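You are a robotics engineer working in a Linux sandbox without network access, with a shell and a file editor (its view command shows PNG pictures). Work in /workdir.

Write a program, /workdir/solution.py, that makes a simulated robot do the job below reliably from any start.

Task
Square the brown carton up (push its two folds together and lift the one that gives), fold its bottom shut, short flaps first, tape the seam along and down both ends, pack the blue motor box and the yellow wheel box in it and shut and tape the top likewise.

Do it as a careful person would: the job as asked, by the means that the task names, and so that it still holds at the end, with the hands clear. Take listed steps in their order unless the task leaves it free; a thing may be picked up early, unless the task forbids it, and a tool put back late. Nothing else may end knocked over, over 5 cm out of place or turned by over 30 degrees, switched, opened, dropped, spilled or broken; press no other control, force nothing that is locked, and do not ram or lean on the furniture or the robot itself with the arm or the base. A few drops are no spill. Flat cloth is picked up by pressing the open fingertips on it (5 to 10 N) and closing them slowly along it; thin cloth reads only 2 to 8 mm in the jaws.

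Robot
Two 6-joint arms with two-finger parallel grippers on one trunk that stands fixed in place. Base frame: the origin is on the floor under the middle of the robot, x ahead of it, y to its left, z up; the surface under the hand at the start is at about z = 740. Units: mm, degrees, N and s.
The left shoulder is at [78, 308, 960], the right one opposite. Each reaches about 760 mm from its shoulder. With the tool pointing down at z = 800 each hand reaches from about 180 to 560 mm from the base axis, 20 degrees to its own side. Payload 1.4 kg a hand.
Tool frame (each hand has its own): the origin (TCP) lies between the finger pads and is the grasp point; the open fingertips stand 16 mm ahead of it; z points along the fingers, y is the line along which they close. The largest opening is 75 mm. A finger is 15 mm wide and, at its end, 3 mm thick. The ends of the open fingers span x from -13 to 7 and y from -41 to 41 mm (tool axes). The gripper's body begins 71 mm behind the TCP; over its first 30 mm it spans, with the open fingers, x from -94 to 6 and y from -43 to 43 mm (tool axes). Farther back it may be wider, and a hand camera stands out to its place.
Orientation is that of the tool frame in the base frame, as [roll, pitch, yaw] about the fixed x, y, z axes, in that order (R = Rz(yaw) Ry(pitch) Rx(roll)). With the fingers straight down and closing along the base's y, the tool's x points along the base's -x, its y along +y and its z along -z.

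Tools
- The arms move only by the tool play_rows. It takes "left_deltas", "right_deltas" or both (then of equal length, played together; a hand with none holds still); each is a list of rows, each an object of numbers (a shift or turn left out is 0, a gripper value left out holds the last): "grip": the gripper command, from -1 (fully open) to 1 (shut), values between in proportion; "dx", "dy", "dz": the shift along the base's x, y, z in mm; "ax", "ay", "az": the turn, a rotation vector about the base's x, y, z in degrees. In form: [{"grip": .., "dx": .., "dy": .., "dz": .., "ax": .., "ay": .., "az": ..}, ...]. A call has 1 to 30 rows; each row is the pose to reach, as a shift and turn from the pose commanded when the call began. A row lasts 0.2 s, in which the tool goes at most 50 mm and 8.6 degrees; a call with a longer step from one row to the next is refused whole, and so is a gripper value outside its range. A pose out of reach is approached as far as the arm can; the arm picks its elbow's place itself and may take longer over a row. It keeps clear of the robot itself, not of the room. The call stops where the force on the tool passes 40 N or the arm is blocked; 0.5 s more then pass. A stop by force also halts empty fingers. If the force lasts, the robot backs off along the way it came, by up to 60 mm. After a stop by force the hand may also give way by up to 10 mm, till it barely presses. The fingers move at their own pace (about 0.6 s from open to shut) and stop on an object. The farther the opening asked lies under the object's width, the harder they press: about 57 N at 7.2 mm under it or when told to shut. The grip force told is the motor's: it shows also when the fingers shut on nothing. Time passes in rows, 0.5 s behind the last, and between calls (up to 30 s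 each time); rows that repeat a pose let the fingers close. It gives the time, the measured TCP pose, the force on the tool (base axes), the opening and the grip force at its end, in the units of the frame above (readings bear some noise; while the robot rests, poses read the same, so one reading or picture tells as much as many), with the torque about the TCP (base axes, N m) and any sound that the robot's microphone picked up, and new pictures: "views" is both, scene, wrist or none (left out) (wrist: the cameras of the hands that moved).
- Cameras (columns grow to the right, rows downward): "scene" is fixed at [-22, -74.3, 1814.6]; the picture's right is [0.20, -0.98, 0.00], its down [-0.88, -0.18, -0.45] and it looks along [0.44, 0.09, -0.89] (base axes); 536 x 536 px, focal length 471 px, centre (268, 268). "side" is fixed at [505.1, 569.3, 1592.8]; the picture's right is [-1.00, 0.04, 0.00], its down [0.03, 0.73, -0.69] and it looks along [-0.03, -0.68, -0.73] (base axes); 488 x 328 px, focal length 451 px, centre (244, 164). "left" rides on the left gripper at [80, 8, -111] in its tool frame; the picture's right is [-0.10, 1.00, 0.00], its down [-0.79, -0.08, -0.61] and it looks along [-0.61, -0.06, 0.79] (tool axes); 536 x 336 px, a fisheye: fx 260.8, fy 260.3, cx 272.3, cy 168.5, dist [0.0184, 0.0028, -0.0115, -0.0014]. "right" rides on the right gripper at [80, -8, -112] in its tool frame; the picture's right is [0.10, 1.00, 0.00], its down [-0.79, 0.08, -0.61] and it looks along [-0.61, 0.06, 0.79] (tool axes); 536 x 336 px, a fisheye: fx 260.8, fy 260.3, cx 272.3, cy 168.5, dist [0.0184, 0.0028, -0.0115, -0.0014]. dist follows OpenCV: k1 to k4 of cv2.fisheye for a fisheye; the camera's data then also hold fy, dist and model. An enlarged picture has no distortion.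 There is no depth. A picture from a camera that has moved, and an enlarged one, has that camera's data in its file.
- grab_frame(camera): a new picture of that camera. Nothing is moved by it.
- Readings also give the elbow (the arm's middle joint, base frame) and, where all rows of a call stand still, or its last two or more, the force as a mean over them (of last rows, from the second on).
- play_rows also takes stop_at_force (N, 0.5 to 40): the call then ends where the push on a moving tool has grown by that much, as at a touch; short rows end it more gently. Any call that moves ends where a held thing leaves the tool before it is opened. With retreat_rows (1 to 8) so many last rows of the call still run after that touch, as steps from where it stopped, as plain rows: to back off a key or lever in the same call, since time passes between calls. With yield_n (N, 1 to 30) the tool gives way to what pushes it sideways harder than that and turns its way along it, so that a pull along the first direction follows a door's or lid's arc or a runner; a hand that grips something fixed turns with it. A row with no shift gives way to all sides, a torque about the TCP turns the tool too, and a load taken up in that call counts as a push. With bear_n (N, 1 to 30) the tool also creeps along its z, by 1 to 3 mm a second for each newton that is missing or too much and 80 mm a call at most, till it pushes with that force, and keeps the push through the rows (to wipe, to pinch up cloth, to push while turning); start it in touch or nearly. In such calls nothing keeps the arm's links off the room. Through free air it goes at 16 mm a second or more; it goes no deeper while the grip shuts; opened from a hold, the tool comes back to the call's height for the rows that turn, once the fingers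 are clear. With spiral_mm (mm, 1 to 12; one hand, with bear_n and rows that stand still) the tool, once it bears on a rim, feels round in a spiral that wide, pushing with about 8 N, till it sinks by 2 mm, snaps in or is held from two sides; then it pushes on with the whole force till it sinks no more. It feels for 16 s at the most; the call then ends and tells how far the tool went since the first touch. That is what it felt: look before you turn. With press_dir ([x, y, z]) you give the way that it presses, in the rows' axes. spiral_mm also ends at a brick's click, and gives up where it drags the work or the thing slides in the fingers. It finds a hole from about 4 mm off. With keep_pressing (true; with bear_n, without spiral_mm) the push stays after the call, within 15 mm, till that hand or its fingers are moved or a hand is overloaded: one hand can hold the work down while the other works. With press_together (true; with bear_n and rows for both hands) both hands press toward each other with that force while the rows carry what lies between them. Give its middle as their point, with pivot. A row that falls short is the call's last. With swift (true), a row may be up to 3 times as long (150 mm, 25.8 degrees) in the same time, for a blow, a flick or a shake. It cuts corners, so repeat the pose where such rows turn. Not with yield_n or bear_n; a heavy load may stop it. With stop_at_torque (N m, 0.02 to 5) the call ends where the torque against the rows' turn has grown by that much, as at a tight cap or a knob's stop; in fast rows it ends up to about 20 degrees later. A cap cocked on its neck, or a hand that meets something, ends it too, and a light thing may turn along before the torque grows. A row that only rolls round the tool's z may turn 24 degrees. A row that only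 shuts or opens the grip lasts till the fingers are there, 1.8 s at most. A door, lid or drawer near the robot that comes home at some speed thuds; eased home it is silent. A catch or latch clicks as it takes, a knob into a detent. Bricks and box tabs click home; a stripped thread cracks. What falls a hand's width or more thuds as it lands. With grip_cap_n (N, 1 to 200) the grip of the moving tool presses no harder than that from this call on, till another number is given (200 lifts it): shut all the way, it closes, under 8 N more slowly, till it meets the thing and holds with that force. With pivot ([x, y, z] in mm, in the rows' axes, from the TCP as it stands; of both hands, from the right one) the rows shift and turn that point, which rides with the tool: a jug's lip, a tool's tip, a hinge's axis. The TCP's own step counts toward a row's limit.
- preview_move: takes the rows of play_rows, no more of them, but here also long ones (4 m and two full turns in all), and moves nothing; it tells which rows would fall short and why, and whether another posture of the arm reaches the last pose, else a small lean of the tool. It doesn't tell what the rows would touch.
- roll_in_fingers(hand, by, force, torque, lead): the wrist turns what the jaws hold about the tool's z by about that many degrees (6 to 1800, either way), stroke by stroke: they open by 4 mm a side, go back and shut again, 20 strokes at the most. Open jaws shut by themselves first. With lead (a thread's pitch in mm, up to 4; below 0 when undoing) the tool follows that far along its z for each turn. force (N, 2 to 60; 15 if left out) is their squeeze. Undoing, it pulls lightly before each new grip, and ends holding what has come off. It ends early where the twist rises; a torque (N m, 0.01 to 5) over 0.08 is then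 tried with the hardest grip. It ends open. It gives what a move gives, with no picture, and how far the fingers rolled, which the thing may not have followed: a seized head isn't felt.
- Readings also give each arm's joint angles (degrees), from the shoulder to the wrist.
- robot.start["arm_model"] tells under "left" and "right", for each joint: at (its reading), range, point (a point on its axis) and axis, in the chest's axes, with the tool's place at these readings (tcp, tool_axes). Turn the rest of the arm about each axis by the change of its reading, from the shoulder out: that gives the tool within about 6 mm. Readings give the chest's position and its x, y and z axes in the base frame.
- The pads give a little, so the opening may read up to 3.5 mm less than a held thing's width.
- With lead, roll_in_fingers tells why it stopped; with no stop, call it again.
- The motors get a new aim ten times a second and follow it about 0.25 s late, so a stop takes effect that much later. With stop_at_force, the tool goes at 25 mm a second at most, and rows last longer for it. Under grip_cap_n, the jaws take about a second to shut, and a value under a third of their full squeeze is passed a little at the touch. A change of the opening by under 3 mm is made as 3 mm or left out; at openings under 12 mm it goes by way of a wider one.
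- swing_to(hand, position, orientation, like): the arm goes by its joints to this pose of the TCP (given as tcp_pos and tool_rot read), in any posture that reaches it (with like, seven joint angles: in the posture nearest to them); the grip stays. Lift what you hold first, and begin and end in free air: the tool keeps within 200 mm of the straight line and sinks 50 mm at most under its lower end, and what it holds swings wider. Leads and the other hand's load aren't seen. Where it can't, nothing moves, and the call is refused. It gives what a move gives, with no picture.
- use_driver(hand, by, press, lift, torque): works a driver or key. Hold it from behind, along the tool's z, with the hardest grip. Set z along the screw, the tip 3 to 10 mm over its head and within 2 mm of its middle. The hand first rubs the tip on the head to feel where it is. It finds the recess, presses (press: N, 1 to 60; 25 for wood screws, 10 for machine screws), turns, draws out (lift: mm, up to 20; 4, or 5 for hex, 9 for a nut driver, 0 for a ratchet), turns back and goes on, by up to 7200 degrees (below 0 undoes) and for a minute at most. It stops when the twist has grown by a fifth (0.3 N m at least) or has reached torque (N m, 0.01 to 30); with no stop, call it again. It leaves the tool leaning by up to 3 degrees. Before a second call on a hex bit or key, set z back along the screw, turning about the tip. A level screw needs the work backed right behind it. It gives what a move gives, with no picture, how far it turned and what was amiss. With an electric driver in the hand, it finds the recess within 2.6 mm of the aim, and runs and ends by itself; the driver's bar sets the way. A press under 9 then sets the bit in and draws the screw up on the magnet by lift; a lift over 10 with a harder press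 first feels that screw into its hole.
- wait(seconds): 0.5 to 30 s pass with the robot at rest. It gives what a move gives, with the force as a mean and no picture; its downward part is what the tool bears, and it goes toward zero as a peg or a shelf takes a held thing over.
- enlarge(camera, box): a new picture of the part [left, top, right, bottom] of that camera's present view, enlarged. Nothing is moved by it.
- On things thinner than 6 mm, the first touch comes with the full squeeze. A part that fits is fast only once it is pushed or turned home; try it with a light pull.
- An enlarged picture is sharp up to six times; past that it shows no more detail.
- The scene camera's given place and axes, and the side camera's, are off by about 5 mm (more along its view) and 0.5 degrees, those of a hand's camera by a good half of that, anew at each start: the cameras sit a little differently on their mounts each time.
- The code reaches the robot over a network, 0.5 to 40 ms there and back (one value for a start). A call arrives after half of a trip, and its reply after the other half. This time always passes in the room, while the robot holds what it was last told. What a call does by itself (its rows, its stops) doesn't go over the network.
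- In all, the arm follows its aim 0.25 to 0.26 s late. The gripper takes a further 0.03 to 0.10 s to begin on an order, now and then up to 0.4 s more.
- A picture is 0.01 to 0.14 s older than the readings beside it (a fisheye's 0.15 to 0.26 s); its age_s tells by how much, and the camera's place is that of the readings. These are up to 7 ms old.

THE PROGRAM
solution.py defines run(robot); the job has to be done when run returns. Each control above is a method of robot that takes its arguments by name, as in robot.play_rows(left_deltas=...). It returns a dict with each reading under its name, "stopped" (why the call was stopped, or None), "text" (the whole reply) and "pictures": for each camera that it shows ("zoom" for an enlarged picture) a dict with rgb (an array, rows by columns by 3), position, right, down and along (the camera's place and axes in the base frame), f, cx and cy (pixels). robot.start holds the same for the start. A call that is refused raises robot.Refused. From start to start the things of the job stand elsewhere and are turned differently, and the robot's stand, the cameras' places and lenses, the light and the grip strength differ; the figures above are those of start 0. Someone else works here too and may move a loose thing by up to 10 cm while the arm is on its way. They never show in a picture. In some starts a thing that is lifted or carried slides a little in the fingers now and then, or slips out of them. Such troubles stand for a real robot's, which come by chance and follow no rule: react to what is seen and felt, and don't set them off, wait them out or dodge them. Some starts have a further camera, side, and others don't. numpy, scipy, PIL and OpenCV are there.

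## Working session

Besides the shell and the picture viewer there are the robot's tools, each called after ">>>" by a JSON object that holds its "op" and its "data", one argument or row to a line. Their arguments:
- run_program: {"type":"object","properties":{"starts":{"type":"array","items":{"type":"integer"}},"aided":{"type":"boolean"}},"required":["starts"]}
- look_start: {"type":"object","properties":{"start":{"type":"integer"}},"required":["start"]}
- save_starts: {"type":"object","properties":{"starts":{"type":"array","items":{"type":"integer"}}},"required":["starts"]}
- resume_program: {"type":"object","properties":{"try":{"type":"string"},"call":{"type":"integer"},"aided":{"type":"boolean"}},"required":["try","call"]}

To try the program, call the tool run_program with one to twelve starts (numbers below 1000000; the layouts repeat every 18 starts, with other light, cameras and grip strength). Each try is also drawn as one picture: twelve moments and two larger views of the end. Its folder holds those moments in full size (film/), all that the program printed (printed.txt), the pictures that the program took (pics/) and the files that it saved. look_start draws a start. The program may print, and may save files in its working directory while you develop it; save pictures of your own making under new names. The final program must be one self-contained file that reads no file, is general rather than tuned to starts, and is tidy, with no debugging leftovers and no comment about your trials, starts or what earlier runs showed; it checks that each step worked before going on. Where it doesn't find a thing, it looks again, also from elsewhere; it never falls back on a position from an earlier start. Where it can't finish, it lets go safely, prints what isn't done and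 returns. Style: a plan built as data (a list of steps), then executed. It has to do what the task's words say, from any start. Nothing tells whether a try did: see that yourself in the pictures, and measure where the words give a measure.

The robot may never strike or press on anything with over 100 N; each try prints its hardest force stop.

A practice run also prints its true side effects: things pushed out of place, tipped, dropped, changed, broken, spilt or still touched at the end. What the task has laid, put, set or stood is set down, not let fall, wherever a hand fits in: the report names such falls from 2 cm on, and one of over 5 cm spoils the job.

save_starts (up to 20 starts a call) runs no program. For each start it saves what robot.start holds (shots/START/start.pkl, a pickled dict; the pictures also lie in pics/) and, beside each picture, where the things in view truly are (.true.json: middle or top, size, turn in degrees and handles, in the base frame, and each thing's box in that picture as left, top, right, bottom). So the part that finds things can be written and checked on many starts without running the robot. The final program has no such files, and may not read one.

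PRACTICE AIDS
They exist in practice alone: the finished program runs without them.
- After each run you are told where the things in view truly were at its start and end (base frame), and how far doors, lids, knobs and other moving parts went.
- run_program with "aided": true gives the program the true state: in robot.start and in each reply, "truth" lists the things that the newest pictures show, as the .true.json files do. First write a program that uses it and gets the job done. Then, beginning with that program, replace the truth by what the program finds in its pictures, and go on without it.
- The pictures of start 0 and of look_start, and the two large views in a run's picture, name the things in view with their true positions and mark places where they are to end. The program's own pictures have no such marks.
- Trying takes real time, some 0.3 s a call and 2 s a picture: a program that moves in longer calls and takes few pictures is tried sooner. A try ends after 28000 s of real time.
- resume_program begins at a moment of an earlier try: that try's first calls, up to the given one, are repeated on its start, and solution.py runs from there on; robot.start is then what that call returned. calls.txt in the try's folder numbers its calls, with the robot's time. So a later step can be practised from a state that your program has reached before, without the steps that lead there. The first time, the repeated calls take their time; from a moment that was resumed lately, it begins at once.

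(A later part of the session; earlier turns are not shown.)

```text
truly, parts that move: brown carton left bottom flap turns from 90 (shut) to 0 (open) degrees: 0 at the start, 0 to 151.3 on the way, 91.8 at the end; brown carton right top flap turns from 90 (shut) to 0 (open) degrees: -0 at the start, -0 to -0 on the way, -0 at the end; brown carton right wall turns from 90 (shut) to 0 (open) degrees: 2 at the start, 2 to 135 on the way, 87.7 at the end; brown carton back top flap turns from 90 (shut) to 0 (open) degrees: 0 at the start, 0 to 0.1 on the way, 0.1 at the end; brown carton front bottom flap turns from 90 (shut) to 0 (open) degrees: 0 at the start, -1.5 to 90.3 on the way, 53.2 at the end; brown carton back wall turns from 90 (shut) to 0 (open) degrees: 178 at the start, 45 to 178 on the way, 92.3 at the end; brown carton left wall turns from 90 (shut) to 0 (open) degrees: 2 at the start, 2 to 135 on the way, 87.7 at the end; brown carton right bottom flap turns from 90 (shut) to 0 (open) degrees: -0 at the start, -0.1 to 153.3 on the way, 92.9 at the end
TROUBLE in 9 : the hands cannot reach there
TROUBLE in 9 : the hands cannot reach there
TROUBLE in 9 : the hands cannot reach there
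GAVE UP in 9

start 22: the program ran to its end; ended at 751 s after 409 calls; force stops 1, the hardest at 40 N; side effects: none; picture: runs/067_start22/film.png
truly, at the start (base frame, mm): brown carton middle [260.0, 2.0, 742.0], turned -67.0 degrees; blue motor box middle [407.0, 360.0, 764.0], turned -66.0 degrees; brown carton inside top [219.0, -15.0, 828.0], turned -67.0 degrees; yellow wheel box middle [312.0, 227.0, 760.0], turned -31.0 degrees; red tape gun middle [371.0, -413.0, 769.0], turned 11.0 degrees; brown carton right bottom flap middle [258.0, -222.0, 745.0], turned to -0.0 degrees (shut 90.0, open 0.0); brown carton back bottom flap middle [240.0, -191.0, 752.0], turned to 0.0 degrees (shut 90.0, open 0.0); brown carton back wall middle [327.0, -154.0, 752.0], turned to 178.0 degrees (shut 90.0, open 0.0); brown carton left top flap middle [329.0, 70.0, 749.0], turned to 0.0 degrees (shut 90.0, open 0.0); brown carton back top flap middle [413.0, -117.0, 752.0], turned to 0.0 degrees (shut 90.0, open 0.0); brown carton front top flap middle [346.0, 39.0, 742.0], turned to 0.0 degrees (shut 90.0, open 0.0); brown carton left wall middle [246.0, 34.0, 749.0], turned to 2.0 degrees (shut 90.0, open 0.0); leaflet middle [595.0, -90.0, 873.0], turned -88.0 degrees; brown carton front bottom flap middle [173.0, -35.0, 742.0], turned to 0.0 degrees (shut 90.0, open 0.0); brown carton left bottom flap middle [163.0, -1.0, 749.0], turned to 0.0 degrees (shut 90.0, open 0.0)
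truly, at the end (base frame, mm): brown carton middle [246.0, -141.0, 876.0], turned -61.0 degrees; blue motor box middle [407.0, 360.0, 764.0], turned -66.0 degrees; brown carton inside top [322.0, -99.0, 921.0], turned -61.0 degrees; yellow wheel box middle [282.0, 430.0, 760.0], turned 29.0 degrees; red tape gun middle [371.0, -413.0, 769.0], turned 11.0 degrees; brown carton right wall middle [382.0, -205.0, 876.0], turned to 89.6 degrees (shut 90.0, open 0.0); brown carton right bottom flap middle [361.0, -168.0, 922.0], turned to 91.7 degrees (shut 90.0, open 0.0); brown carton front bottom flap middle [277.0, -124.0, 953.0], turned to 53.2 degrees (shut 90.0, open 0.0); brown carton right top flap middle [382.0, -205.0, 787.0], turned to -0.1 degrees (shut 90.0, open 0.0); brown carton left wall middle [263.0, 7.0, 876.0], turned to 89.6 degrees (shut 90.0, open 0.0); brown carton left bottom flap middle [284.0, -30.0, 920.0], turned to 94.3 degrees (shut 90.0, open 0.0); brown carton front top flap middle [247.0, -141.0, 783.0], turned to 0.8 degrees (shut 90.0, open 0.0); brown carton back bottom flap middle [368.0, -74.0, 953.0], turned to 53.2 degrees (shut 90.0, open 0.0); brown carton back wall middle [398.0, -57.0, 876.0], turned to 90.4 degrees (shut 90.0, open 0.0); brown carton left top flap middle [263.0, 6.0, 787.0], turned to 1.9 degrees (shut 90.0, open 0.0)
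truly, parts that move: brown carton right bottom flap turns from 90 (shut) to 0 (open) degrees: -0 at the start, -0 to 151.3 on the way, 91.7 at the end; brown carton back bottom flap turns from 90 (shut) to 0 (open) degrees: 0 at the start, -0.8 to 90.4 on the way, 53.2 at the end; brown carton back wall turns from 90 (shut) to 0 (open) degrees: 178 at the start, 45 to 178 on the way, 90.4 at the end; brown carton left top flap turns from 90 (shut) to 0 (open) degrees: 0 at the start, 0 to 13.7 on the way, 1.9 at the end; brown carton back top flap turns from 90 (shut) to 0 (open) degrees: 0 at the start, -1.5 to 3.5 on the way, 0.7 at the end; brown carton front top flap turns from 90 (shut) to 0 (open) degrees: 0 at the start, -2 to 0.8 on the way, 0.8 at the end; brown carton left wall turns from 90 (shut) to 0 (open) degrees: 2 at the start, 2 to 135.1 on the way, 89.6 at the end; brown carton front bottom flap turns from 90 (shut) to 0 (open) degrees: 0 at the start, -0.6 to 90.4 on the way, 53.2 at the end
TROUBLE in 5 : stopped in row 8 (left hand): the force on the tool passed its limit at 40 N (the readings are from after the stop); the commanded pose is now the mea
TROUBLE in 9 : the hands cannot reach there
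TROUBLE in 9 : the hands cannot reach there
TROUBLE in 9 : the hands cannot reach there
GAVE UP in 9

start 23: the program ran to its end; ended at 886 s after 473 calls; force stops 0; side effects: none; picture: runs/067_start23/film.png
truly, at the start (base frame, mm): brown carton middle [435.0, -173.0, 742.0], turned -135.0 degrees; blue motor box middle [675.0, 42.0, 764.0], turned 145.0 degrees; brown carton inside top [403.0, -142.0, 828.0], turned -135.0 degrees; yellow wheel box middle [694.0, -146.0, 760.0], turned -107.0 degrees; brown carton back wall middle [315.0, -293.0, 752.0], turned to 178.0 degrees (shut 90.0, open 0.0); brown carton back top flap middle [381.0, -360.0, 752.0], turned to 0.0 degrees (shut 90.0, open 0.0); brown carton back bottom flap middle [248.0, -227.0, 752.0], turned to 0.0 degrees (shut 90.0, open 0.0); brown carton right bottom flap middle [226.0, -255.0, 745.0], turned to -0.0 degrees (shut 90.0, open 0.0); brown carton left wall middle [460.0, -148.0, 749.0], turned to 2.0 degrees (shut 90.0, open 0.0); brown carton front top flap middle [501.0, -240.0, 742.0], turned to 0.0 degrees (shut 90.0, open 0.0); brown carton front bottom flap middle [369.0, -107.0, 742.0], turned to 0.0 degrees (shut 90.0, open 0.0); brown carton left top flap middle [523.0, -212.0, 749.0], turned to 0.0 degrees (shut 90.0, open 0.0); brown carton left bottom flap middle [396.0, -85.0, 749.0], turned to 0.0 degrees (shut 90.0, open 0.0); leaflet middle [586.0, -445.0, 873.0], turned -135.0 degrees; red tape gun middle [147.0, -495.0, 769.0], turned -35.0 degrees
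truly, at the end (base frame, mm): brown carton middle [388.0, -110.0, 876.0], turned -48.0 degrees; blue motor box middle [132.0, -745.0, 764.0], turned 97.0 degrees; brown carton inside top [452.0, -52.0, 921.0], turned -48.0 degrees; yellow wheel box middle [356.0, -648.0, 760.0], turned 130.0 degrees; red tape gun middle [147.0, -495.0, 769.0], turned -35.0 degrees; brown carton left wall middle [371.0, 37.0, 876.0], turned to 89.0 degrees (shut 90.0, open 0.0); brown carton front bottom flap middle [413.0, -87.0, 953.0], turned to 53.2 degrees (shut 90.0, open 0.0); brown carton left bottom flap middle [400.0, 5.0, 924.0], turned to 88.5 degrees (shut 90.0, open 0.0); brown carton left top flap middle [372.0, 37.0, 787.0], turned to 1.1 degrees (shut 90.0, open 0.0); brown carton right bottom flap middle [507.0, -111.0, 918.0], turned to 97.4 degrees (shut 90.0, open 0.0); brown carton front top flap middle [388.0, -110.0, 783.0], turned to 0.6 degrees (shut 90.0, open 0.0); leaflet middle [587.0, -445.0, 873.0], turned -135.0 degrees; brown carton right wall middle [535.0, -143.0, 876.0], turned to 89.0 degrees (shut 90.0, open 0.0); brown carton back bottom flap middle [493.0, -19.0, 953.0], turned to 52.8 degrees (shut 90.0, open 0.0); brown carton back wall middle [518.0, 4.0, 876.0], turned to 91.0 degrees (shut 90.0, open 0.0); brown carton right top flap middle [535.0, -143.0, 787.0], turned to -0.0 degrees (shut 90.0, open 0.0)
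truly, parts that move: brown carton back wall turns from 90 (shut) to 0 (open) degrees: 178 at the start, 45 to 178 on the way, 91 at the end; brown carton back top flap turns from 90 (shut) to 0 (open) degrees: 0 at the start, 0 to 0.8 on the way, 0.8 at the end; brown carton back bottom flap turns from 90 (shut) to 0 (open) degrees: 0 at the start, -1.5 to 90.1 on the way, 52.8 at the end; brown carton right bottom flap turns from 90 (shut) to 0 (open) degrees: -0 at the start, -0 to 160.2 on the way, 97.4 at the end; brown carton left wall turns from 90 (shut) to 0 (open) degrees: 2 at the start, 2 to 135.1 on the way, 89 at the end; brown carton front top flap turns from 90 (shut) to 0 (open) degrees: 0 at the start, 0 to 1.4 on the way, 0.6 at the end; brown carton front bottom flap turns from 90 (shut) to 0 (open) degrees: 0 at the start, -1.5 to 90.3 on the way, 53.2 at the end; brown carton left top flap turns from 90 (shut) to 0 (open) degrees: 0 at the start, 0 to 2.1 on the way, 1.1 at the end
VISIONFAIL 80 spot yellow wheel box
TROUBLE in 3 : stopped in row 6 (left hand): the held thing left the tool; the commanded pose is now the measured one
TROUBLE in 9 : the hands cannot reach there
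TROUBLE in 9 : the hands cannot reach there
TROUBLE in 9 : the hands cannot reach there
GAVE UP in 9

start 24: the program ran to its end; ended at 1430 s after 857 calls; force stops 0; side effects: none; picture: runs/067_start24/film.png
truly, at the start (base frame, mm): brown carton middle [506.0, -244.0, 742.0], turned -135.0 degrees; blue motor box middle [684.0, -140.0, 764.0], turned -2.0 degrees; brown carton inside top [474.0, -212.0, 828.0], turned -135.0 degrees; yellow wheel box middle [595.0, -11.0, 760.0], turned -154.0 degrees; brown carton back bottom flap middle [319.0, -298.0, 752.0], turned to 0.0 degrees (shut 90.0, open 0.0); brown carton right bottom flap middle [297.0, -325.0, 745.0], turned to -0.0 degrees (shut 90.0, open 0.0); brown carton back wall middle [385.0, -364.0, 752.0], turned to 178.0 degrees (shut 90.0, open 0.0); brown carton front bottom flap middle [439.0, -178.0, 742.0], turned to 0.0 degrees (shut 90.0, open 0.0); brown carton left bottom flap middle [467.0, -156.0, 749.0], turned to 0.0 degrees (shut 90.0, open 0.0); brown carton back top flap middle [452.0, -430.0, 752.0], turned to 0.0 degrees (shut 90.0, open 0.0); brown carton left wall middle [530.0, -219.0, 749.0], turned to 2.0 degrees (shut 90.0, open 0.0); red tape gun middle [218.0, -566.0, 769.0], turned -35.0 degrees; brown carton front top flap middle [572.0, -310.0, 742.0], turned to 0.0 degrees (shut 90.0, open 0.0); brown carton left top flap middle [594.0, -283.0, 749.0], turned to 0.0 degrees (shut 90.0, open 0.0)
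truly, at the end (base frame, mm): brown carton middle [412.0, -103.0, 876.0], turned -101.0 degrees; blue motor box middle [105.0, -727.0, 764.0], turned -81.0 degrees; brown carton inside top [497.0, -120.0, 921.0], turned -101.0 degrees; yellow wheel box middle [7.0, -626.0, 760.0], turned 83.0 degrees; brown carton right bottom flap middle [466.0, -262.0, 966.0], turned to -0.0 degrees (shut 90.0, open 0.0); brown carton right wall middle [466.0, -262.0, 876.0], turned to 73.5 degrees (shut 90.0, open 0.0); red tape gun middle [218.0, -566.0, 769.0], turned -35.0 degrees; brown carton front bottom flap middle [412.0, -103.0, 970.0], turned to 0.1 degrees (shut 90.0, open 0.0); brown carton left bottom flap middle [512.0, -23.0, 966.0], turned to 0.3 degrees (shut 90.0, open 0.0); brown carton right top flap middle [466.0, -262.0, 787.0], turned to -0.0 degrees (shut 90.0, open 0.0); brown carton back bottom flap middle [566.0, -182.0, 970.0], turned to 0.0 degrees (shut 90.0, open 0.0); brown carton left wall middle [512.0, -23.0, 876.0], turned to 73.5 degrees (shut 90.0, open 0.0); brown carton back wall middle [566.0, -182.0, 876.0], turned to 106.5 degrees (shut 90.0, open 0.0); brown carton left top flap middle [512.0, -23.0, 787.0], turned to 0.0 degrees (shut 90.0, open 0.0); brown carton front top flap middle [413.0, -104.0, 783.0], turned to 1.5 degrees (shut 90.0, open 0.0)
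truly, parts that move: brown carton back bottom flap turns from 90 (shut) to 0 (open) degrees: 0 at the start, 0 to 0 on the way, 0 at the end; brown carton right bottom flap turns from 90 (shut) to 0 (open) degrees: -0 at the start, -0 to -0 on the way, -0 at the end; brown carton back wall turns from 90 (shut) to 0 (open) degrees: 178 at the start, 45 to 178 on the way, 106.5 at the end; brown carton front bottom flap turns from 90 (shut) to 0 (open) degrees: 0 at the start, 0 to 0.1 on the way, 0.1 at the end; brown carton left bottom flap turns from 90 (shut) to 0 (open) degrees: 0 at the start, 0 to 0.4 on the way, 0.3 at the end; brown carton back top flap turns from 90 (shut) to 0 (open) degrees: 0 at the start, 0 to 0.1 on the way, 0.1 at the end; brown carton left wall turns from 90 (shut) to 0 (open) degrees: 2 at the start, 2 to 135.1 on the way, 73.5 at the end; brown carton front top flap turns from 90 (shut) to 0 (open) degrees: 0 at the start, 0 to 1.5 on the way, 1.5 at the end
TROUBLE in 7 : the carton does not come to its place
TROUBLE in 7 : the carton does not come to its place
TROUBLE in 7 : the carton does not come to its place
GAVE UP in 7

start 25: the program ran to its end; ended at 573 s after 326 calls; force stops 0; side effects: none; picture: runs/067_start25/film.png
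truly, at the start (base frame, mm): blue motor box middle [584.0, 368.0, 764.0], turned -155.0 degrees; brown carton inside top [456.0, 68.0, 828.0], turned -86.0 degrees; yellow wheel box middle [373.0, 344.0, 760.0], turned -115.0 degrees; brown carton back bottom flap middle [418.0, -105.0, 752.0], turned to 0.0 degrees (shut 90.0, open 0.0); brown carton front bottom flap middle [407.0, 65.0, 742.0], turned to 0.0 degrees (shut 90.0, open 0.0); brown carton left bottom flap middle [408.0, 100.0, 749.0], turned to 0.0 degrees (shut 90.0, open 0.0); brown carton back wall middle [512.0, -98.0, 752.0], turned to 178.0 degrees (shut 90.0, open 0.0); brown carton left wall middle [498.0, 106.0, 749.0], turned to 2.0 degrees (shut 90.0, open 0.0); brown carton back top flap middle [606.0, -92.0, 752.0], turned to 0.0 degrees (shut 90.0, open 0.0); brown carton front top flap middle [594.0, 78.0, 742.0], turned to 0.0 degrees (shut 90.0, open 0.0); brown carton left top flap middle [588.0, 112.0, 749.0], turned to 0.0 degrees (shut 90.0, open 0.0); red tape gun middle [499.0, -362.0, 769.0], turned 10.0 degrees
truly, at the end (base frame, mm): brown carton middle [411.0, -112.0, 876.0], turned -45.0 degrees; blue motor box middle [452.0, 472.0, 764.0], turned -156.0 degrees; brown carton inside top [473.0, -51.0, 921.0], turned -45.0 degrees; yellow wheel box middle [373.0, 344.0, 760.0], turned -115.0 degrees; brown carton left wall middle [389.0, 34.0, 876.0], turned to 88.5 degrees (shut 90.0, open 0.0); brown carton left bottom flap middle [419.0, 3.0, 923.0], turned to 90.1 degrees (shut 90.0, open 0.0); brown carton front bottom flap middle [436.0, -88.0, 953.0], turned to 53.2 degrees (shut 90.0, open 0.0); brown carton left top flap middle [390.0, 34.0, 787.0],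 turned to 1.2 degrees (shut 90.0, open 0.0); red tape gun middle [499.0, -362.0, 769.0], turned 10.0 degrees; brown carton back bottom flap middle [513.0, -17.0, 953.0], turned to 53.1 degrees (shut 90.0, open 0.0); brown carton right bottom flap middle [530.0, -108.0, 923.0], turned to 90.6 degrees (shut 90.0, open 0.0); brown carton back wall middle [538.0, 7.0, 876.0], turned to 91.5 degrees (shut 90.0, open 0.0); brown carton front top flap middle [412.0, -111.0, 783.0], turned to 1.1 degrees (shut 90.0, open 0.0); brown carton right wall middle [560.0, -139.0, 876.0], turned to 88.5 degrees (shut 90.0, open 0.0)
truly, parts that move: brown carton back bottom flap turns from 90 (shut) to 0 (open) degrees: 0 at the start, -2.2 to 90.3 on the way, 53.1 at the end; brown carton front bottom flap turns from 90 (shut) to 0 (open) degrees: 0 at the start, -1.5 to 90.3 on the way, 53.2 at the end; brown carton left bottom flap turns from 90 (shut) to 0 (open) degrees: 0 at the start, 0 to 148.5 on the way, 90.1 at the end; brown carton back wall turns from 90 (shut) to 0 (open) degrees: 178 at the start, 45 to 178 on the way, 91.5 at the end; brown carton left wall turns from 90 (shut) to 0 (open) degrees: 2 at the start, 2 to 135 on the way, 88.5 at the end; brown carton back top flap turns from 90 (shut) to 0 (open) degrees: 0 at the start, -0.8 to 1 on the way, 0.6 at the end; brown carton front top flap turns from 90 (shut) to 0 (open) degrees: 0 at the start, 0 to 9.8 on the way, 1.1 at the end; brown carton left top flap turns from 90 (shut) to 0 (open) degrees: 0 at the start, 0 to 6.4 on the way, 1.2 at the end
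TROUBLE in 9 : the hands cannot reach there
TROUBLE in 9 : the hands cannot reach there
TROUBLE in 9 : the hands cannot reach there
GAVE UP in 9

start 27: the program ran to its end; ended at 515 s after 283 calls; force stops 0; side effects: none; picture: runs/067_start27/film.png
truly, at the start (base frame, mm): brown carton middle [430.0, 85.0, 742.0], turned -90.0 degrees; blue motor box middle [545.0, 365.0, 764.0], turned -132.0 degrees; brown carton inside top [385.0, 85.0, 828.0], turned -90.0 degrees; yellow wheel box middle [311.0, 380.0, 760.0], turned 75.0 degrees; red tape gun middle [454.0, -346.0, 769.0], turned 10.0 degrees; brown carton right bottom flap middle [340.0, -120.0, 745.0], turned to -0.0 degrees (shut 90.0, open 0.0); brown carton left bottom flap middle [340.0, 120.0, 749.0], turned to 0.0 degrees (shut 90.0, open 0.0); brown carton right wall middle [430.0, -120.0, 745.0], turned to 2.0 degrees (shut 90.0, open 0.0); brown carton back bottom flap middle [336.0, -85.0, 752.0], turned to 0.0 degrees (shut 90.0, open 0.0); brown carton left wall middle [430.0, 120.0, 749.0], turned to 2.0 degrees (shut 90.0, open 0.0); brown carton back wall middle [430.0, -85.0, 752.0], turned to 178.0 degrees (shut 90.0, open 0.0); brown carton front bottom flap middle [336.0, 85.0, 742.0], turned to 0.0 degrees (shut 90.0, open 0.0); brown carton left top flap middle [520.0, 120.0, 749.0], turned to 0.0 degrees (shut 90.0, open 0.0); brown carton back top flap middle [524.0, -85.0, 752.0], turned to 0.0 degrees (shut 90.0, open 0.0); brown carton front top flap middle [524.0, 85.0, 742.0], turned to 0.0 degrees (shut 90.0, open 0.0)
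truly, at the end (base frame, mm): brown carton middle [376.0, -108.0, 876.0], turned -49.0 degrees; blue motor box middle [466.0, 398.0, 764.0], turned -166.0 degrees; brown carton inside top [441.0, -52.0, 921.0], turned -49.0 degrees; yellow wheel box middle [311.0, 380.0, 760.0], turned 75.0 degrees; brown carton left wall middle [363.0, 40.0, 876.0], turned to 89.1 degrees (shut 90.0, open 0.0); brown carton front bottom flap middle [402.0, -86.0, 953.0], turned to 53.2 degrees (shut 90.0, open 0.0); red tape gun middle [454.0, -346.0, 769.0], turned 10.0 degrees; brown carton left bottom flap middle [390.0, 7.0, 920.0], turned to 94.0 degrees (shut 90.0, open 0.0); brown carton right bottom flap middle [494.0, -112.0, 922.0], turned to 91.5 degrees (shut 90.0, open 0.0); brown carton left top flap middle [363.0, 39.0, 787.0], turned to 1.2 degrees (shut 90.0, open 0.0); brown carton front top flap middle [376.0, -108.0, 783.0], turned to 0.8 degrees (shut 90.0, open 0.0); brown carton right wall middle [522.0, -145.0, 876.0], turned to 89.1 degrees (shut 90.0, open 0.0); brown carton back bottom flap middle [482.0, -19.0, 953.0], turned to 53.2 degrees (shut 90.0, open 0.0); brown carton back wall middle [509.0, 3.0, 876.0], turned to 90.9 degrees (shut 90.0, open 0.0); brown carton right top flap middle [522.0, -145.0, 787.0], turned to -0.0 degrees (shut 90.0, open 0.0)
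truly, parts that move: brown carton right bottom flap turns from 90 (shut) to 0 (open) degrees: -0 at the start, -0.1 to 151 on the way, 91.5 at the end; brown carton left bottom flap turns from 90 (shut) to 0 (open) degrees: 0 at the start, 0 to 154.9 on the way, 94 at the end; brown carton right wall turns from 90 (shut) to 0 (open) degrees: 2 at the start, 2 to 135.1 on the way, 89.1 at the end; brown carton back bottom flap turns from 90 (shut) to 0 (open) degrees: 0 at the start, 0 to 90.3 on the way, 53.2 at the end; brown carton left wall turns from 90 (shut) to 0 (open) degrees: 2 at the start, 2 to 135.1 on the way, 89.1 at the end; brown carton back wall turns from 90 (shut) to 0 (open) degrees: 178 at the start, 45 to 178 on the way, 90.9 at the end; brown carton front bottom flap turns from 90 (shut) to 0 (open) degrees: 0 at the start, 0 to 90.4 on the way, 53.2 at the end; brown carton left top flap turns from 90 (shut) to 0 (open) degrees: 0 at the start, 0 to 8.8 on the way, 1.2 at the end
TROUBLE in 9 : the hands cannot reach there
TROUBLE in 9 : the hands cannot reach there
TROUBLE in 9 : the hands cannot reach there
GAVE UP in 9

start 31: the program ran to its end; ended at 560 s after 308 calls; force stops 0; side effects: none; picture: runs/067_start31/film.png
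truly, at the start (base frame, mm): brown carton middle [351.0, 121.0, 742.0], turned -82.0 degrees; blue motor box middle [336.0, 425.0, 764.0], turned 148.0 degrees; brown carton inside top [307.0, 114.0, 828.0], turned -82.0 degrees; yellow wheel box middle [579.0, 337.0, 760.0], turned -21.0 degrees; brown carton back bottom flap middle [283.0, -61.0, 752.0], turned to 0.0 degrees (shut 90.0, open 0.0); brown carton back wall middle [375.0, -47.0, 752.0], turned to 178.0 degrees (shut 90.0, open 0.0); brown carton front bottom flap middle [258.0, 107.0, 742.0], turned to 0.0 degrees (shut 90.0, open 0.0); brown carton left bottom flap middle [257.0, 143.0, 749.0], turned to 0.0 degrees (shut 90.0, open 0.0); brown carton right wall middle [381.0, -82.0, 745.0], turned to 2.0 degrees (shut 90.0, open 0.0); brown carton left wall middle [346.0, 156.0, 749.0], turned to 2.0 degrees (shut 90.0, open 0.0); brown carton back top flap middle [468.0, -33.0, 752.0], turned to 0.0 degrees (shut 90.0, open 0.0); brown carton front top flap middle [444.0, 135.0, 742.0], turned to 0.0 degrees (shut 90.0, open 0.0); brown carton left top flap middle [435.0, 169.0, 749.0], turned to 0.0 degrees (shut 90.0, open 0.0); leaflet middle [697.0, 55.0, 873.0], turned -90.0 degrees
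truly, at the end (base frame, mm): brown carton middle [352.0, -152.0, 876.0], turned -52.0 degrees; blue motor box middle [336.0, 425.0, 764.0], turned 148.0 degrees; brown carton inside top [420.0, -99.0, 921.0], turned -52.0 degrees; yellow wheel box middle [478.0, 376.0, 760.0], turned 12.0 degrees; brown carton left wall middle [348.0, -5.0, 876.0], turned to 87.7 degrees (shut 90.0, open 0.0); brown carton front bottom flap middle [379.0, -131.0, 953.0], turned to 53.2 degrees (shut 90.0, open 0.0); brown carton left bottom flap middle [373.0, -40.0, 920.0], turned to 94.7 degrees (shut 90.0, open 0.0); brown carton right bottom flap middle [472.0, -162.0, 922.0], turned to 91.1 degrees (shut 90.0, open 0.0); brown carton right wall middle [497.0, -197.0, 876.0], turned to 87.7 degrees (shut 90.0, open 0.0); brown carton left top flap middle [348.0, -5.0, 787.0], turned to 0.6 degrees (shut 90.0, open 0.0); red tape gun middle [480.0, -366.0, 769.0], turned 34.0 degrees; brown carton back bottom flap middle [466.0, -72.0, 953.0], turned to 53.2 degrees (shut 90.0, open 0.0); brown carton front top flap middle [353.0, -151.0, 783.0], turned to 1.3 degrees (shut 90.0, open 0.0); brown carton back wall middle [493.0, -50.0, 876.0], turned to 92.3 degrees (shut 90.0, open 0.0); brown carton right top flap middle [497.0, -197.0, 787.0], turned to -0.0 degrees (shut 90.0, open 0.0)
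truly, parts that move: brown carton back bottom flap turns from 90 (shut) to 0 (open) degrees: 0 at the start, -1.5 to 90.3 on the way, 53.2 at the end; brown carton back wall turns from 90 (shut) to 0 (open) degrees: 178 at the start, 45 to 178 on the way, 92.3 at the end; brown carton front bottom flap turns from 90 (shut) to 0 (open) degrees: 0 at the start, -1.5 to 90.4 on the way, 53.2 at the end; brown carton left bottom flap turns from 90 (shut) to 0 (open) degrees: 0 at the start, 0 to 156 on the way, 94.7 at the end; brown carton right wall turns from 90 (shut) to 0 (open) degrees: 2 at the start, 2 to 135.1 on the way, 87.7 at the end; brown carton left wall turns from 90 (shut) to 0 (open) degrees: 2 at the start, 2 to 135.1 on the way, 87.7 at the end; brown carton back top flap turns from 90 (shut) to 0 (open) degrees: 0 at the start, -1.3 to 0.8 on the way, 0.8 at the end; brown carton front top flap turns from 90 (shut) to 0 (open) degrees: 0 at the start, -0.1 to 2.1 on the way, 1.3 at the end
TROUBLE in 9 : the hands cannot reach there
TROUBLE in 9 : the hands cannot reach there
TROUBLE in 9 : the hands cannot reach there
GAVE UP in 9

start 33: the program ran to its end; ended at 1523 s after 972 calls; force stops 0; side effects: none; picture: runs/067_start33/film.png
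truly, at the start (base frame, mm): blue motor box middle [746.0, -37.0, 764.0], turned -169.0 degrees; brown carton inside top [439.0, -106.0, 828.0], turned -135.0 degrees; yellow wheel box middle [548.0, 136.0, 760.0], turned 106.0 degrees; brown carton back bottom flap middle [284.0, -192.0, 752.0], turned to 0.0 degrees (shut 90.0, open 0.0); brown carton back wall middle [350.0, -258.0, 752.0], turned to 178.0 degrees (shut 90.0, open 0.0); brown carton right bottom flap middle [262.0, -219.0, 745.0], turned to -0.0 degrees (shut 90.0, open 0.0); brown carton back top flap middle [416.0, -324.0, 752.0], turned to 0.0 degrees (shut 90.0, open 0.0); brown carton front bottom flap middle [404.0, -72.0, 742.0], turned to 0.0 degrees (shut 90.0, open 0.0); brown carton left bottom flap middle [431.0, -49.0, 749.0], turned to 0.0 degrees (shut 90.0, open 0.0); brown carton left wall middle [495.0, -113.0, 749.0], turned to 2.0 degrees (shut 90.0, open 0.0); brown carton front top flap middle [537.0, -204.0, 742.0], turned to 0.0 degrees (shut 90.0, open 0.0); brown carton left top flap middle [559.0, -177.0, 749.0], turned to 0.0 degrees (shut 90.0, open 0.0); red tape gun middle [182.0, -460.0, 769.0], turned -35.0 degrees; leaflet middle [621.0, -409.0, 873.0], turned -135.0 degrees
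truly, at the end (base frame, mm): brown carton middle [454.0, -76.0, 876.0], turned -96.0 degrees; blue motor box middle [308.0, -676.0, 764.0], turned 162.0 degrees; brown carton inside top [541.0, -85.0, 921.0], turned -96.0 degrees; yellow wheel box middle [183.0, -701.0, 760.0], turned 107.0 degrees; red tape gun middle [182.0, -460.0, 769.0], turned -35.0 degrees; brown carton right bottom flap middle [524.0, -226.0, 966.0], turned to -0.0 degrees (shut 90.0, open 0.0); brown carton right wall middle [524.0, -226.0, 876.0], turned to 76.0 degrees (shut 90.0, open 0.0); brown carton front bottom flap middle [455.0, -76.0, 970.0], turned to 0.2 degrees (shut 90.0, open 0.0); brown carton left bottom flap middle [549.0, 16.0, 966.0], turned to 0.3 degrees (shut 90.0, open 0.0); brown carton right top flap middle [524.0, -226.0, 787.0], turned to -0.1 degrees (shut 90.0, open 0.0); brown carton left wall middle [549.0, 16.0, 876.0], turned to 76.0 degrees (shut 90.0, open 0.0); brown carton front top flap middle [455.0, -76.0, 783.0], turned to 0.7 degrees (shut 90.0, open 0.0); leaflet middle [621.0, -409.0, 873.0], turned -135.0 degrees; brown carton back bottom flap middle [619.0, -133.0, 970.0], turned to -0.0 degrees (shut 90.0, open 0.0); brown carton left top flap middle [549.0, 16.0, 787.0], turned to 0.4 degrees (shut 90.0, open 0.0)
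truly, parts that move: brown carton back bottom flap turns from 90 (shut) to 0 (open) degrees: 0 at the start, 0 to 0 on the way, -0 at the end; brown carton back wall turns from 90 (shut) to 0 (open) degrees: 178 at the start, 45 to 178 on the way, 104 at the end; brown carton right bottom flap turns from 90 (shut) to 0 (open) degrees: -0 at the start, -0 to -0 on the way, -0 at the end; brown carton back top flap turns from 90 (shut) to 0 (open) degrees: 0 at the start, 0 to 0.9 on the way, 0.8 at the end; brown carton front bottom flap turns from 90 (shut) to 0 (open) degrees: 0 at the start, 0 to 0.2 on the way, 0.2 at the end; brown carton left bottom flap turns from 90 (shut) to 0 (open) degrees: 0 at the start, 0 to 0.4 on the way, 0.3 at the end; brown carton left wall turns from 90 (shut) to 0 (open) degrees: 2 at the start, 2 to 135.1 on the way, 76 at the end; brown carton front top flap turns from 90 (shut) to 0 (open) degrees: 0 at the start, 0 to 1.2 on the way, 0.7 at the end
VISIONFAIL 410 inspect
TROUBLE in 7 : the carton does not come to its place
VISIONFAIL 534 inspect
VISIONFAIL 569 inspect
VISIONFAIL 586 inspect
VISIONFAIL 631 inspect
TROUBLE in 7 : the carton does not come to its place
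VISIONFAIL 721 spot tape gun
TROUBLE in 7 : the carton does not come to its place
GAVE UP in 7

start 34: the program ran to its end; ended at 632 s after 362 calls; force stops 0; side effects: none; picture: runs/067_start34/film.png
truly, at the start (base frame, mm): brown carton middle [484.0, -53.0, 742.0], turned -119.0 degrees; blue motor box middle [709.0, -88.0, 764.0], turned 30.0 degrees; brown carton inside top [445.0, -31.0, 828.0], turned -119.0 degrees; yellow wheel box middle [697.0, 83.0, 760.0], turned -89.0 degrees; brown carton back bottom flap middle [319.0, -155.0, 752.0], turned to 0.0 degrees (shut 90.0, open 0.0); brown carton back wall middle [401.0, -201.0, 752.0], turned to 178.0 degrees (shut 90.0, open 0.0); brown carton right bottom flap middle [305.0, -188.0, 745.0], turned to -0.0 degrees (shut 90.0, open 0.0); brown carton back top flap middle [483.0, -247.0, 752.0], turned to 0.0 degrees (shut 90.0, open 0.0); brown carton front bottom flap middle [402.0, -7.0, 742.0], turned to 0.0 degrees (shut 90.0, open 0.0); brown carton left bottom flap middle [423.0, 21.0, 749.0], turned to 0.0 degrees (shut 90.0, open 0.0); brown carton left wall middle [501.0, -22.0, 749.0], turned to 2.0 degrees (shut 90.0, open 0.0); red tape gun middle [248.0, -452.0, 769.0], turned -18.0 degrees; brown carton front top flap middle [566.0, -99.0, 742.0], turned to 0.0 degrees (shut 90.0, open 0.0); brown carton left top flap middle [580.0, -66.0, 749.0], turned to 0.0 degrees (shut 90.0, open 0.0); leaflet middle [657.0, -445.0, 873.0], turned -135.0 degrees
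truly, at the end (base frame, mm): brown carton middle [449.0, -76.0, 742.0], turned -76.0 degrees; blue motor box middle [213.0, -698.0, 764.0], turned -69.0 degrees; brown carton inside top [406.0, -87.0, 828.0], turned -76.0 degrees; yellow wheel box middle [67.0, -566.0, 760.0], turned 93.0 degrees; red tape gun middle [248.0, -452.0, 769.0], turned -18.0 degrees; brown carton right bottom flap middle [396.0, -229.0, 827.0], turned to -0.0 degrees (shut 90.0, open 0.0); brown carton back bottom flap middle [365.0, -125.0, 913.0], turned to 0.3 degrees (shut 90.0, open 0.0); brown carton right wall middle [483.0, -207.0, 827.0], turned to 81.0 degrees (shut 90.0, open 0.0); brown carton left bottom flap middle [335.0, 7.0, 828.0], turned to 0.3 degrees (shut 90.0, open 0.0); brown carton left wall middle [422.0, 29.0, 828.0], turned to 81.0 degrees (shut 90.0, open 0.0); brown carton back wall middle [456.0, -102.0, 913.0], turned to 99.0 degrees (shut 90.0, open 0.0); brown carton left top flap middle [509.0, 52.0, 828.0], turned to 0.1 degrees (shut 90.0, open 0.0); brown carton right top flap middle [570.0, -184.0, 827.0], turned to 0.0 degrees (shut 90.0, open 0.0); brown carton front bottom flap middle [358.0, -99.0, 743.0], turned to 1.1 degrees (shut 90.0, open 0.0); leaflet middle [657.0, -445.0, 873.0], turned -135.0 degrees; brown carton back top flap middle [547.0, -78.0, 913.0], turned to 0.0 degrees (shut 90.0, open 0.0)
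truly, parts that move: brown carton back bottom flap turns from 90 (shut) to 0 (open) degrees: 0 at the start, 0 to 0.3 on the way, 0.3 at the end; brown carton back wall turns from 90 (shut) to 0 (open) degrees: 178 at the start, 45 to 178 on the way, 99 at the end; brown carton right bottom flap turns from 90 (shut) to 0 (open) degrees: -0 at the start, -0 to -0 on the way, -0 at the end; brown carton back top flap turns from 90 (shut) to 0 (open) degrees: 0 at the start, 0 to 0 on the way, 0 at the end; brown carton front bottom flap turns from 90 (shut) to 0 (open) degrees: 0 at the start, 0 to 1.1 on the way, 1.1 at the end; brown carton left bottom flap turns from 90 (shut) to 0 (open) degrees: 0 at the start, 0 to 0.3 on the way, 0.3 at the end; brown carton left wall turns from 90 (shut) to 0 (open) degrees: 2 at the start, 2 to 135 on the way, 81 at the end; brown carton front top flap turns from 90 (shut) to 0 (open) degrees: 0 at the start, 0 to 7.4 on the way, 1 at the end
VISIONFAIL 90 spot yellow wheel box
VISIONFAIL 111 spot yellow wheel box
TROUBLE in 6 : the carton did not swing round
TROUBLE in 6 : the hands cannot reach there
TROUBLE in 6 : the hands cannot reach there
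GAVE UP in 6

start 35: the program ran to its end; ended at 1261 s after 624 calls; force stops 0; side effects: none; picture: runs/067_start35/film.png
truly, at the start (base frame, mm): brown carton middle [355.0, 100.0, 742.0], turned -92.0 degrees; blue motor box middle [532.0, 264.0, 764.0], turned -93.0 degrees; brown carton inside top [311.0, 102.0, 828.0], turned -92.0 degrees; yellow wheel box middle [556.0, 453.0, 760.0], turned -66.0 degrees; red tape gun middle [545.0, -336.0, 769.0], turned -3.0 degrees; brown carton right wall middle [347.0, -105.0, 745.0], turned to 2.0 degrees (shut 90.0, open 0.0); brown carton right bottom flap middle [257.0, -101.0, 745.0], turned to -0.0 degrees (shut 90.0, open 0.0); brown carton right top flap middle [437.0, -108.0, 745.0], turned to -0.0 degrees (shut 90.0, open 0.0); brown carton left bottom flap middle [267.0, 139.0, 749.0], turned to 0.0 degrees (shut 90.0, open 0.0); brown carton back wall middle [348.0, -70.0, 752.0], turned to 178.0 degrees (shut 90.0, open 0.0); brown carton left wall middle [357.0, 135.0, 749.0], turned to 2.0 degrees (shut 90.0, open 0.0); brown carton back bottom flap middle [254.0, -66.0, 752.0], turned to 0.0 degrees (shut 90.0, open 0.0); brown carton back top flap middle [442.0, -74.0, 752.0], turned to 0.0 degrees (shut 90.0, open 0.0); brown carton front bottom flap middle [262.0, 104.0, 742.0], turned to 0.0 degrees (shut 90.0, open 0.0); brown carton left top flap middle [447.0, 131.0, 749.0], turned to 0.0 degrees (shut 90.0, open 0.0); brown carton front top flap middle [449.0, 96.0, 742.0], turned to 0.0 degrees (shut 90.0, open 0.0)
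truly, at the end (base frame, mm): brown carton middle [509.0, 21.0, 792.0], turned -48.0 degrees; blue motor box middle [477.0, 1.0, 770.0], turned -47.0 degrees; yellow wheel box middle [425.0, -37.0, 766.0], turned -48.0 degrees; brown carton left wall middle [365.0, 52.0, 792.0], turned to 87.8 degrees (shut 90.0, open 0.0); brown carton left top flap middle [395.0, 21.0, 839.0], turned to 90.0 degrees (shut 90.0, open 0.0); brown carton front top flap middle [477.0, -8.0, 843.0], turned to 90.3 degrees (shut 90.0, open 0.0); red tape gun middle [541.0, -337.0, 769.0], turned -6.0 degrees; brown carton left bottom flap middle [395.0, 21.0, 745.0], turned to 89.7 degrees (shut 90.0, open 0.0); brown carton back top flap middle [416.0, -71.0, 843.0], turned to 90.1 degrees (shut 90.0, open 0.0); brown carton back wall middle [383.0, -99.0, 792.0], turned to 92.2 degrees (shut 90.0, open 0.0); brown carton right top flap middle [497.0, -99.0, 839.0], turned to 90.3 degrees (shut 90.0, open 0.0)
truly, parts that move: brown carton right wall turns from 90 (shut) to 0 (open) degrees: 2 at the start, 2 to 135.1 on the way, 87.8 at the end; brown carton right bottom flap turns from 90 (shut) to 0 (open) degrees: -0 at the start, -0 to 150.1 on the way, 89.8 at the end; brown carton right top flap turns from 90 (shut) to 0 (open) degrees: -0 at the start, -0 to 149.6 on the way, 90.3 at the end; brown carton left bottom flap turns from 90 (shut) to 0 (open) degrees: 0 at the start, 0 to 153.4 on the way, 89.7 at the end; brown carton back wall turns from 90 (shut) to 0 (open) degrees: 178 at the start, 45 to 178 on the way, 92.2 at the end; brown carton left wall turns from 90 (shut) to 0 (open) degrees: 2 at the start, 2 to 135.1 on the way, 87.8 at the end; brown carton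 back bottom flap turns from 90 (shut) to 0 (open) degrees: 0 at the start, -1.5 to 90.3 on the way, 90 at the end; brown carton back top flap turns from 90 (shut) to 0 (open) degrees: 0 at the start, -0.5 to 90.3 on the way, 90.1 at the end
TROUBLE in 3 : the blue motor box is not between the fingers
[624] end t=1261
```

```bash
cd /workdir
for s in 21 25 27 23 19; do echo "== $s"; grep -E "^ +W " runs/067_start$s/log.txt; grep -A14 "9 tape the bottom" runs/067_start$s/log.txt | grep -E "margins|in (tape|take_gun|drag_gun|look_at_gun)|tape gun" | cut -c1-140 | head -5; done; echo; sed -n '/9 tape the bottom/,$p' runs/067_start35/log.txt | grep -v "margins" | sed 's/  */ /g' | cut -c1-170
```

```text
== 21
   W [ 396. -100.] 130 -80 O [351. 110.] 99 left [372. -36.]
   margins {'r': (-20, 809)}
  line 2100, in take_gun
  line 2089, in drag_gun
  line 2081, in look_at_gun
== 25
   W [456. -52.] 131 -38 O [441.  83.] 96 left [408.   4.]
   margins {'r': (-14, 428)}
  line 2100, in take_gun
  line 2089, in drag_gun
  line 2081, in look_at_gun
== 27
   W [456. -52.] 131 -38 O [411. 113.] 99 left [400.  -4.]
   margins {'r': (-11, 306)}
  line 2100, in take_gun
  line 2089, in drag_gun
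  line 2081, in look_at_gun
== 23
   W [456. -52.] 131 -38 O [441. -37.] 77 right [448. -60.]
   margins {'r': (-18, 701)}
  line 2100, in take_gun
  line 2089, in drag_gun
  line 2081, in look_at_gun
== 19
   W [ 504. -136.] 136 -38 O [ 429. -226.] 62 right [ 496. -160.]
   margins {'r': (-8, 195)}
  line 2100, in take_gun
  line 2089, in drag_gun
  line 2081, in look_at_gun

[282] 9 tape the bottom t=557
 [286] tape gun [ 554. -339.] 357 seen 0.97 share 0.89 ERR [ 3. -1.] -0.1
 [288] boss |r p[ 589. -334. 807.] e[ 0. -0. 2.] F[-0. -0. 2.] w27 
 [295] tape gun [ 441. -442.] 101 seen 0.96 share 0.89 ERR [2. 1.] -0.6
 [299] tape gun [ 438. -439.] 101 seen 0.73 share 0.96 ERR [-1. 5.] -0.7
 [303] gun |r p[ 463. -473. 835.] e[ 3. -6. -8.] F[-0. -0. -6.] w22 
 [308] steady |l p[413. -33. 932.] e[ 39. -38. 50.] F[ 1. -1. 18.] w74 |r p[ 463. -473. 835.] e[ 3. -6. -8.] F[ 2. -2. -5.] w22 
 x4 [434. -59.] 133 w 87/87 B 93/91/90/90 T 1/-/0/0 t90
 [311] far wall |l p[413. -33. 932.] e[ 39. -38. 50.] F[-0. -0. 17.] w74 |r p[ 562. -183. 1050.] e[ 10. -14. -7.] F[ 2. -4. -2.] w22 
 x5 [434. -59.] 133 w 87/87 B 92/91/90/90 T 1/-/0/0 t90
 [315] lid |l p[413. -33. 932.] e[ 39. -38. 50.] F[ 1. 0. 17.] w74 |r p[ 446. -62. 1120.] e[ 5. 1. 13.] F[3. 0. 5.] w22 heard: rip, rip, ripheard: rip
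 x6 [436. -57.] 133 w 87/87 B 92/91/90/90 T 1/-/-1/2 t90
 [319] beside |l p[480. 6. 931.] e[ 12. -23. 39.] F[-0. -0. 18.] w0 |r p[ 446. -62. 1120.] e[ 5. 1. 13.] F[1. 0. 2.] w22 heard: rip, rip, ripheard: rip
 x7 [436. -57.] 133 w 87/87 B 92/91/90/90 T 1/-/0/1 t90
 [323] near wall |l p[479. 5. 931.] e[ 11. -23. 39.] F[-1. -1. 17.] w0 |r p[257. 135. 997.] e[-9. 16. -3.] F[-2. 2. -1.] w22 heard: rip, rip, ripheard: ripheard: rip, rip
 x8 [436. -58.] 133 w 87/87 B 92/90/90/90 T 1/-/0/1 t90
 [326] cut |l p[478. 6. 931.] e[ 10. -22. 39.] F[-3. 0. 18.] w0 |r p[ 283. 88. 1100.] e[ -2. -20. -38.] F[ 2. -10. -14.] w22 heard: rip, rip, ripheard: ripheard: rip, rip
 x9 [436. -58.] 133 w 87/87 B 92/90/90/90 T 1/-/0/1 t90
 [337] tape gun [ 436. -427.] 100 seen 0.64 share 0.97 ERR [-1. 6.] -0.3
 [341] seek tape gun [ 436. -427.] 100 seen 0.96 share 0.84 ERR [-1. 6.] -0.5
 [346] carton [441. -62.] 134 ['bottom', 90, 90] seen 0.98 share 0.91 ERR [ 2. -1.] 0.5 w 87/87 B 92/90/90/90 T 1/-/0/- t90
 long [[90, 95], [90, 95]] heard: rip, rip, ripheard: ripheard: rip, rip, rip, rip, ripheard: rip, rip, rip, ripheard: snap
 tapepic left 349
 tapepic right 353
[354] 10 turn the carton over t=720
 couple_strokes
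 [373] carton [458. -65.] 85 ['bottom', 90, 90] seen 0.98 share 0.92 ERR [-0. 2.] -2.0 w 87/87 B 92/90/90/90 T 1/0/0/- t90
 [386] hanging |l p[460. 73. 898.] e[ 3. 3. -5.] F[ 1. 5. -2.] w0 |r p[ 427. -200. 896.] e[-2. -3. -8.] F[-1. -4. -1.] w0 
 x10 [458. -63.] 85 w 87/87 B 90/90/90/90 T 1/0/0/1 t139
 [395] carton [412. -5.] 88 ['top', 0, 0] seen 0.98 share 0.92 ERR [1. 3.] -0.5 w 87/87 B 90/-/-/90 T 1/0/0/1 t90
[395] 11 pack the blue motor box t=786
 [399] blue motor box [406. 352.] 189 seen 0.89 share 0.88 ERR [1. 6.] -0.6
 [402] lifted |l p[421. 355. 851.] e[ 0. 0. -2.] F[-0. 0. -2.] w52 
 pack blue motor box ('left', 0, -8, -14, 0, 0)
 [404] down |l p[425. -8. 787.] e[ 0. -2. 3.] F[-2. -0. 4.] w52 
 [411] in blue motor box [469. 4.] 89 seen 0.48 share 0.94 ERR [8. 3.] -2.0 <<<
 [416] carton [413. -4.] 88 ['top', 0, 0] seen 0.96 share 0.90 ERR [2. 4.] -0.2 w 87/87 B 90/-/-/90 T -1/0/0/1 t90
[416] 12 pack the yellow wheel box t=835
 [420] yellow wheel box [401. 477.] 217 seen 0.95 share 0.91 ERR [1. 5.] -0.6
 [423] lifted |l p[401. 476. 843.] e[ 0. -1. -2.] F[ 0. -1. -2.] w48 
 pack yellow wheel box ('left', 0, 0, 0, 0, 0)
 [425] down |l p[400. 11. 780.] e[0. 1. 4.] F[ 3. -5. 8.] w48 
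 [429] in yellow wheel box [402. 14.] 89 seen 0.71 share 0.79 ERR [6. 6.] -0.0 <<<
 [434] carton [413. -5.] 87 ['top', 0, 0] seen 0.96 share 0.89 ERR [2. 3.] -1.1 w 87/87 B 89/-/-/90 T -1/0/0/1 t90
[434] 13 fold the short top flaps t=877
 carry_strokes
 [453] carton [456. -49.] 84 ['top', 0, 0] seen 0.98 share 0.89 ERR [3. 4.] -0.2 w 87/87 B 89/-/-/- T -1/0/-/1 t90
 [466] short |l p[443. 7. 837.] e[ 2. -12. 3.] F[-4. 0. 2.] w40 |r p[ 427. -125. 814.] e[ 3. 15. 2.] F[-3. 3. 1.] w40 
 [474] carton [454. -51.] 84 ['top', 80, 0] seen 0.97 share 0.89 ERR [1. 3.] -0.4 w 87/87 B 89/-/-/- T 66/90/-/0 t90
 short [[65, 95], [60, 95]]
[474] 14 fold the long top flaps t=950
 couple_strokes
 [493] carton [474. -33.] 125 ['top', 80, 0] seen 0.97 share 0.87 ERR [3. 0.] 0.4 w 87/- B 89/-/-/- T 66/90/0/0 t90
 shove_strokes
 [509] carton [452. -43.] 123 ['top', 80, 0] seen 0.98 share 0.88 ERR [2. 3.] 0.4 w 87/87 B 89/-/-/- T 66/90/0/0 t90
 couple_strokes
 [527] carton [450. -41.] 132 ['top', 80, 0] seen 0.98 share 0.87 ERR [2. 2.] -0.1 w 87/- B 89/-/-/- T 66/90/0/0 t90
 [535] still [458. -40.] 133 ['top', 80, 0] seen 0.92 share 0.89 ERR [10. 4.] 0.1 <<<
 [542] right long |l p[428. 80. 852.] e[15. -5. 11.] F[-1. 2. 10.] w50 |r p[367. -6. 854.] e[33. 34. 35.] F[-0. -2. 15.] w0 
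 [547] long |l p[433. 33. 855.] e[ 3. -6. 9.] F[-0. -0. 6.] w0 |r p[367. -6. 854.] e[34. 34. 35.] F[-1. 0. 14.] w0 
 [555] carton [452. -41.] 133 ['top', 90, 53] seen 0.98 share 0.91 ERR [3. 2.] 1.8 w 87/- B 89/-/-/- T 88/90/52/53 t90
 long [[60, 60], [60, 75]]
[555] 15 tape the top t=1092
 [559] tape gun [ 436. -426.] 100 seen 0.78 share 0.95 ERR [-1. 7.] -0.3
 [563] gun |r p[ 461. -461. 836.] e[ 3. -6. -7.] F[ 1. 0. -6.] w22 
 [568] steady |l p[419. -8. 849.] e[ 38. -35. 42.] F[ 0. -0. 15.] w75 |r p[ 461. -461. 837.] e[ 3. -6. -6.] F[ 2. -2. -5.] w22 
 x11 [446. -39.] 131 w 87/87 B 89/89/90/90 T 90/90/90/90 t90
 [571] far wall |l p[420. -9. 850.] e[ 39. -35. 43.] F[-1. 0. 17.] w75 |r p[ 570. -162. 966.] e[ 8. -13. -7.] F[ 2. -4. -3.] w22 heard: rip
 x12 [446. -39.] 131 w 87/87 B 89/89/90/90 T 90/90/90/90 t90
 [575] lid |l p[420. -9. 850.] e[ 39. -35. 43.] F[ 0. -1. 17.] w75 |r p[ 454. -40. 1032.] e[4. 2. 9.] F[ 2. -0. -0.] w22 heard: ripheard: rip, rip, ripheard: rip
 x13 [446. -39.] 131 w 87/87 B 89/89/90/90 T 90/90/90/90 t90
 [579] beside |l p[487. 26. 848.] e[ 9. -24. 34.] F[-1. 0. 17.] w0 |r p[ 453. -40. 1032.] e[4. 2. 9.] F[1. 0. 1.] w22 heard: ripheard: rip, rip, ripheard: rip
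 x14 [446. -39.] 131 w 87/87 B 89/89/90/90 T 90/90/90/90 t90
 [583] near wall |l p[486. 25. 848.] e[ 7. -25. 34.] F[-0. 0. 18.] w0 |r p[271. 156. 910.] e[-7. 13. -6.] F[-3. 0. -2.] w22 heard: ripheard: rip, rip, ripheard: ripheard:
 x15 [446. -39.] 131 w 87/87 B 89/89/90/90 T 90/90/90/90 t90
 [586] cut |l p[486. 25. 848.] e[ 7. -25. 34.] F[-1. 0. 17.] w0 |r p[ 294. 126. 1032.] e[ -4. -7. -22.] F[ 0. -8. -9.] w22 heard: ripheard: rip, rip, ripheard: ripheard: 
 x16 [446. -39.] 132 w 87/87 B 89/89/90/90 T 90/90/90/90 t90
 [597] tape gun [ 435. -421.] 100 seen 0.70 share 0.96 ERR [-1. 6.] 0.1
 [602] carton [452. -43.] 132 ['top', 90, 90] seen 0.98 share 0.92 ERR [3. 0.] -0.1 w 87/- B 89/-/-/- T 90/90/90/90 t90
 long [[90, 95], [90, 95]] heard: ripheard: rip, rip, ripheard: ripheard: rip, rip, rip, rip, ripheard: rip, rip, rip, ripheard: snap, ripheard: snap
 tapepic left 605
 tapepic right 609
[610] 16 put the tape gun back t=1221
 [614] tape gun [ 439. -424.] 99 seen 0.97 share 0.89 ERR [3. 3.] -0.5
 [616] boss |r p[ 423. -389. 807.] e[-1. 1. 2.] F[-1. 0. 5.] w27 
 [623] tape gun [ 550. -339.] 355 seen 0.98 share 0.89 ERR [3. 1.] 0.0
[624] end t=1261
```

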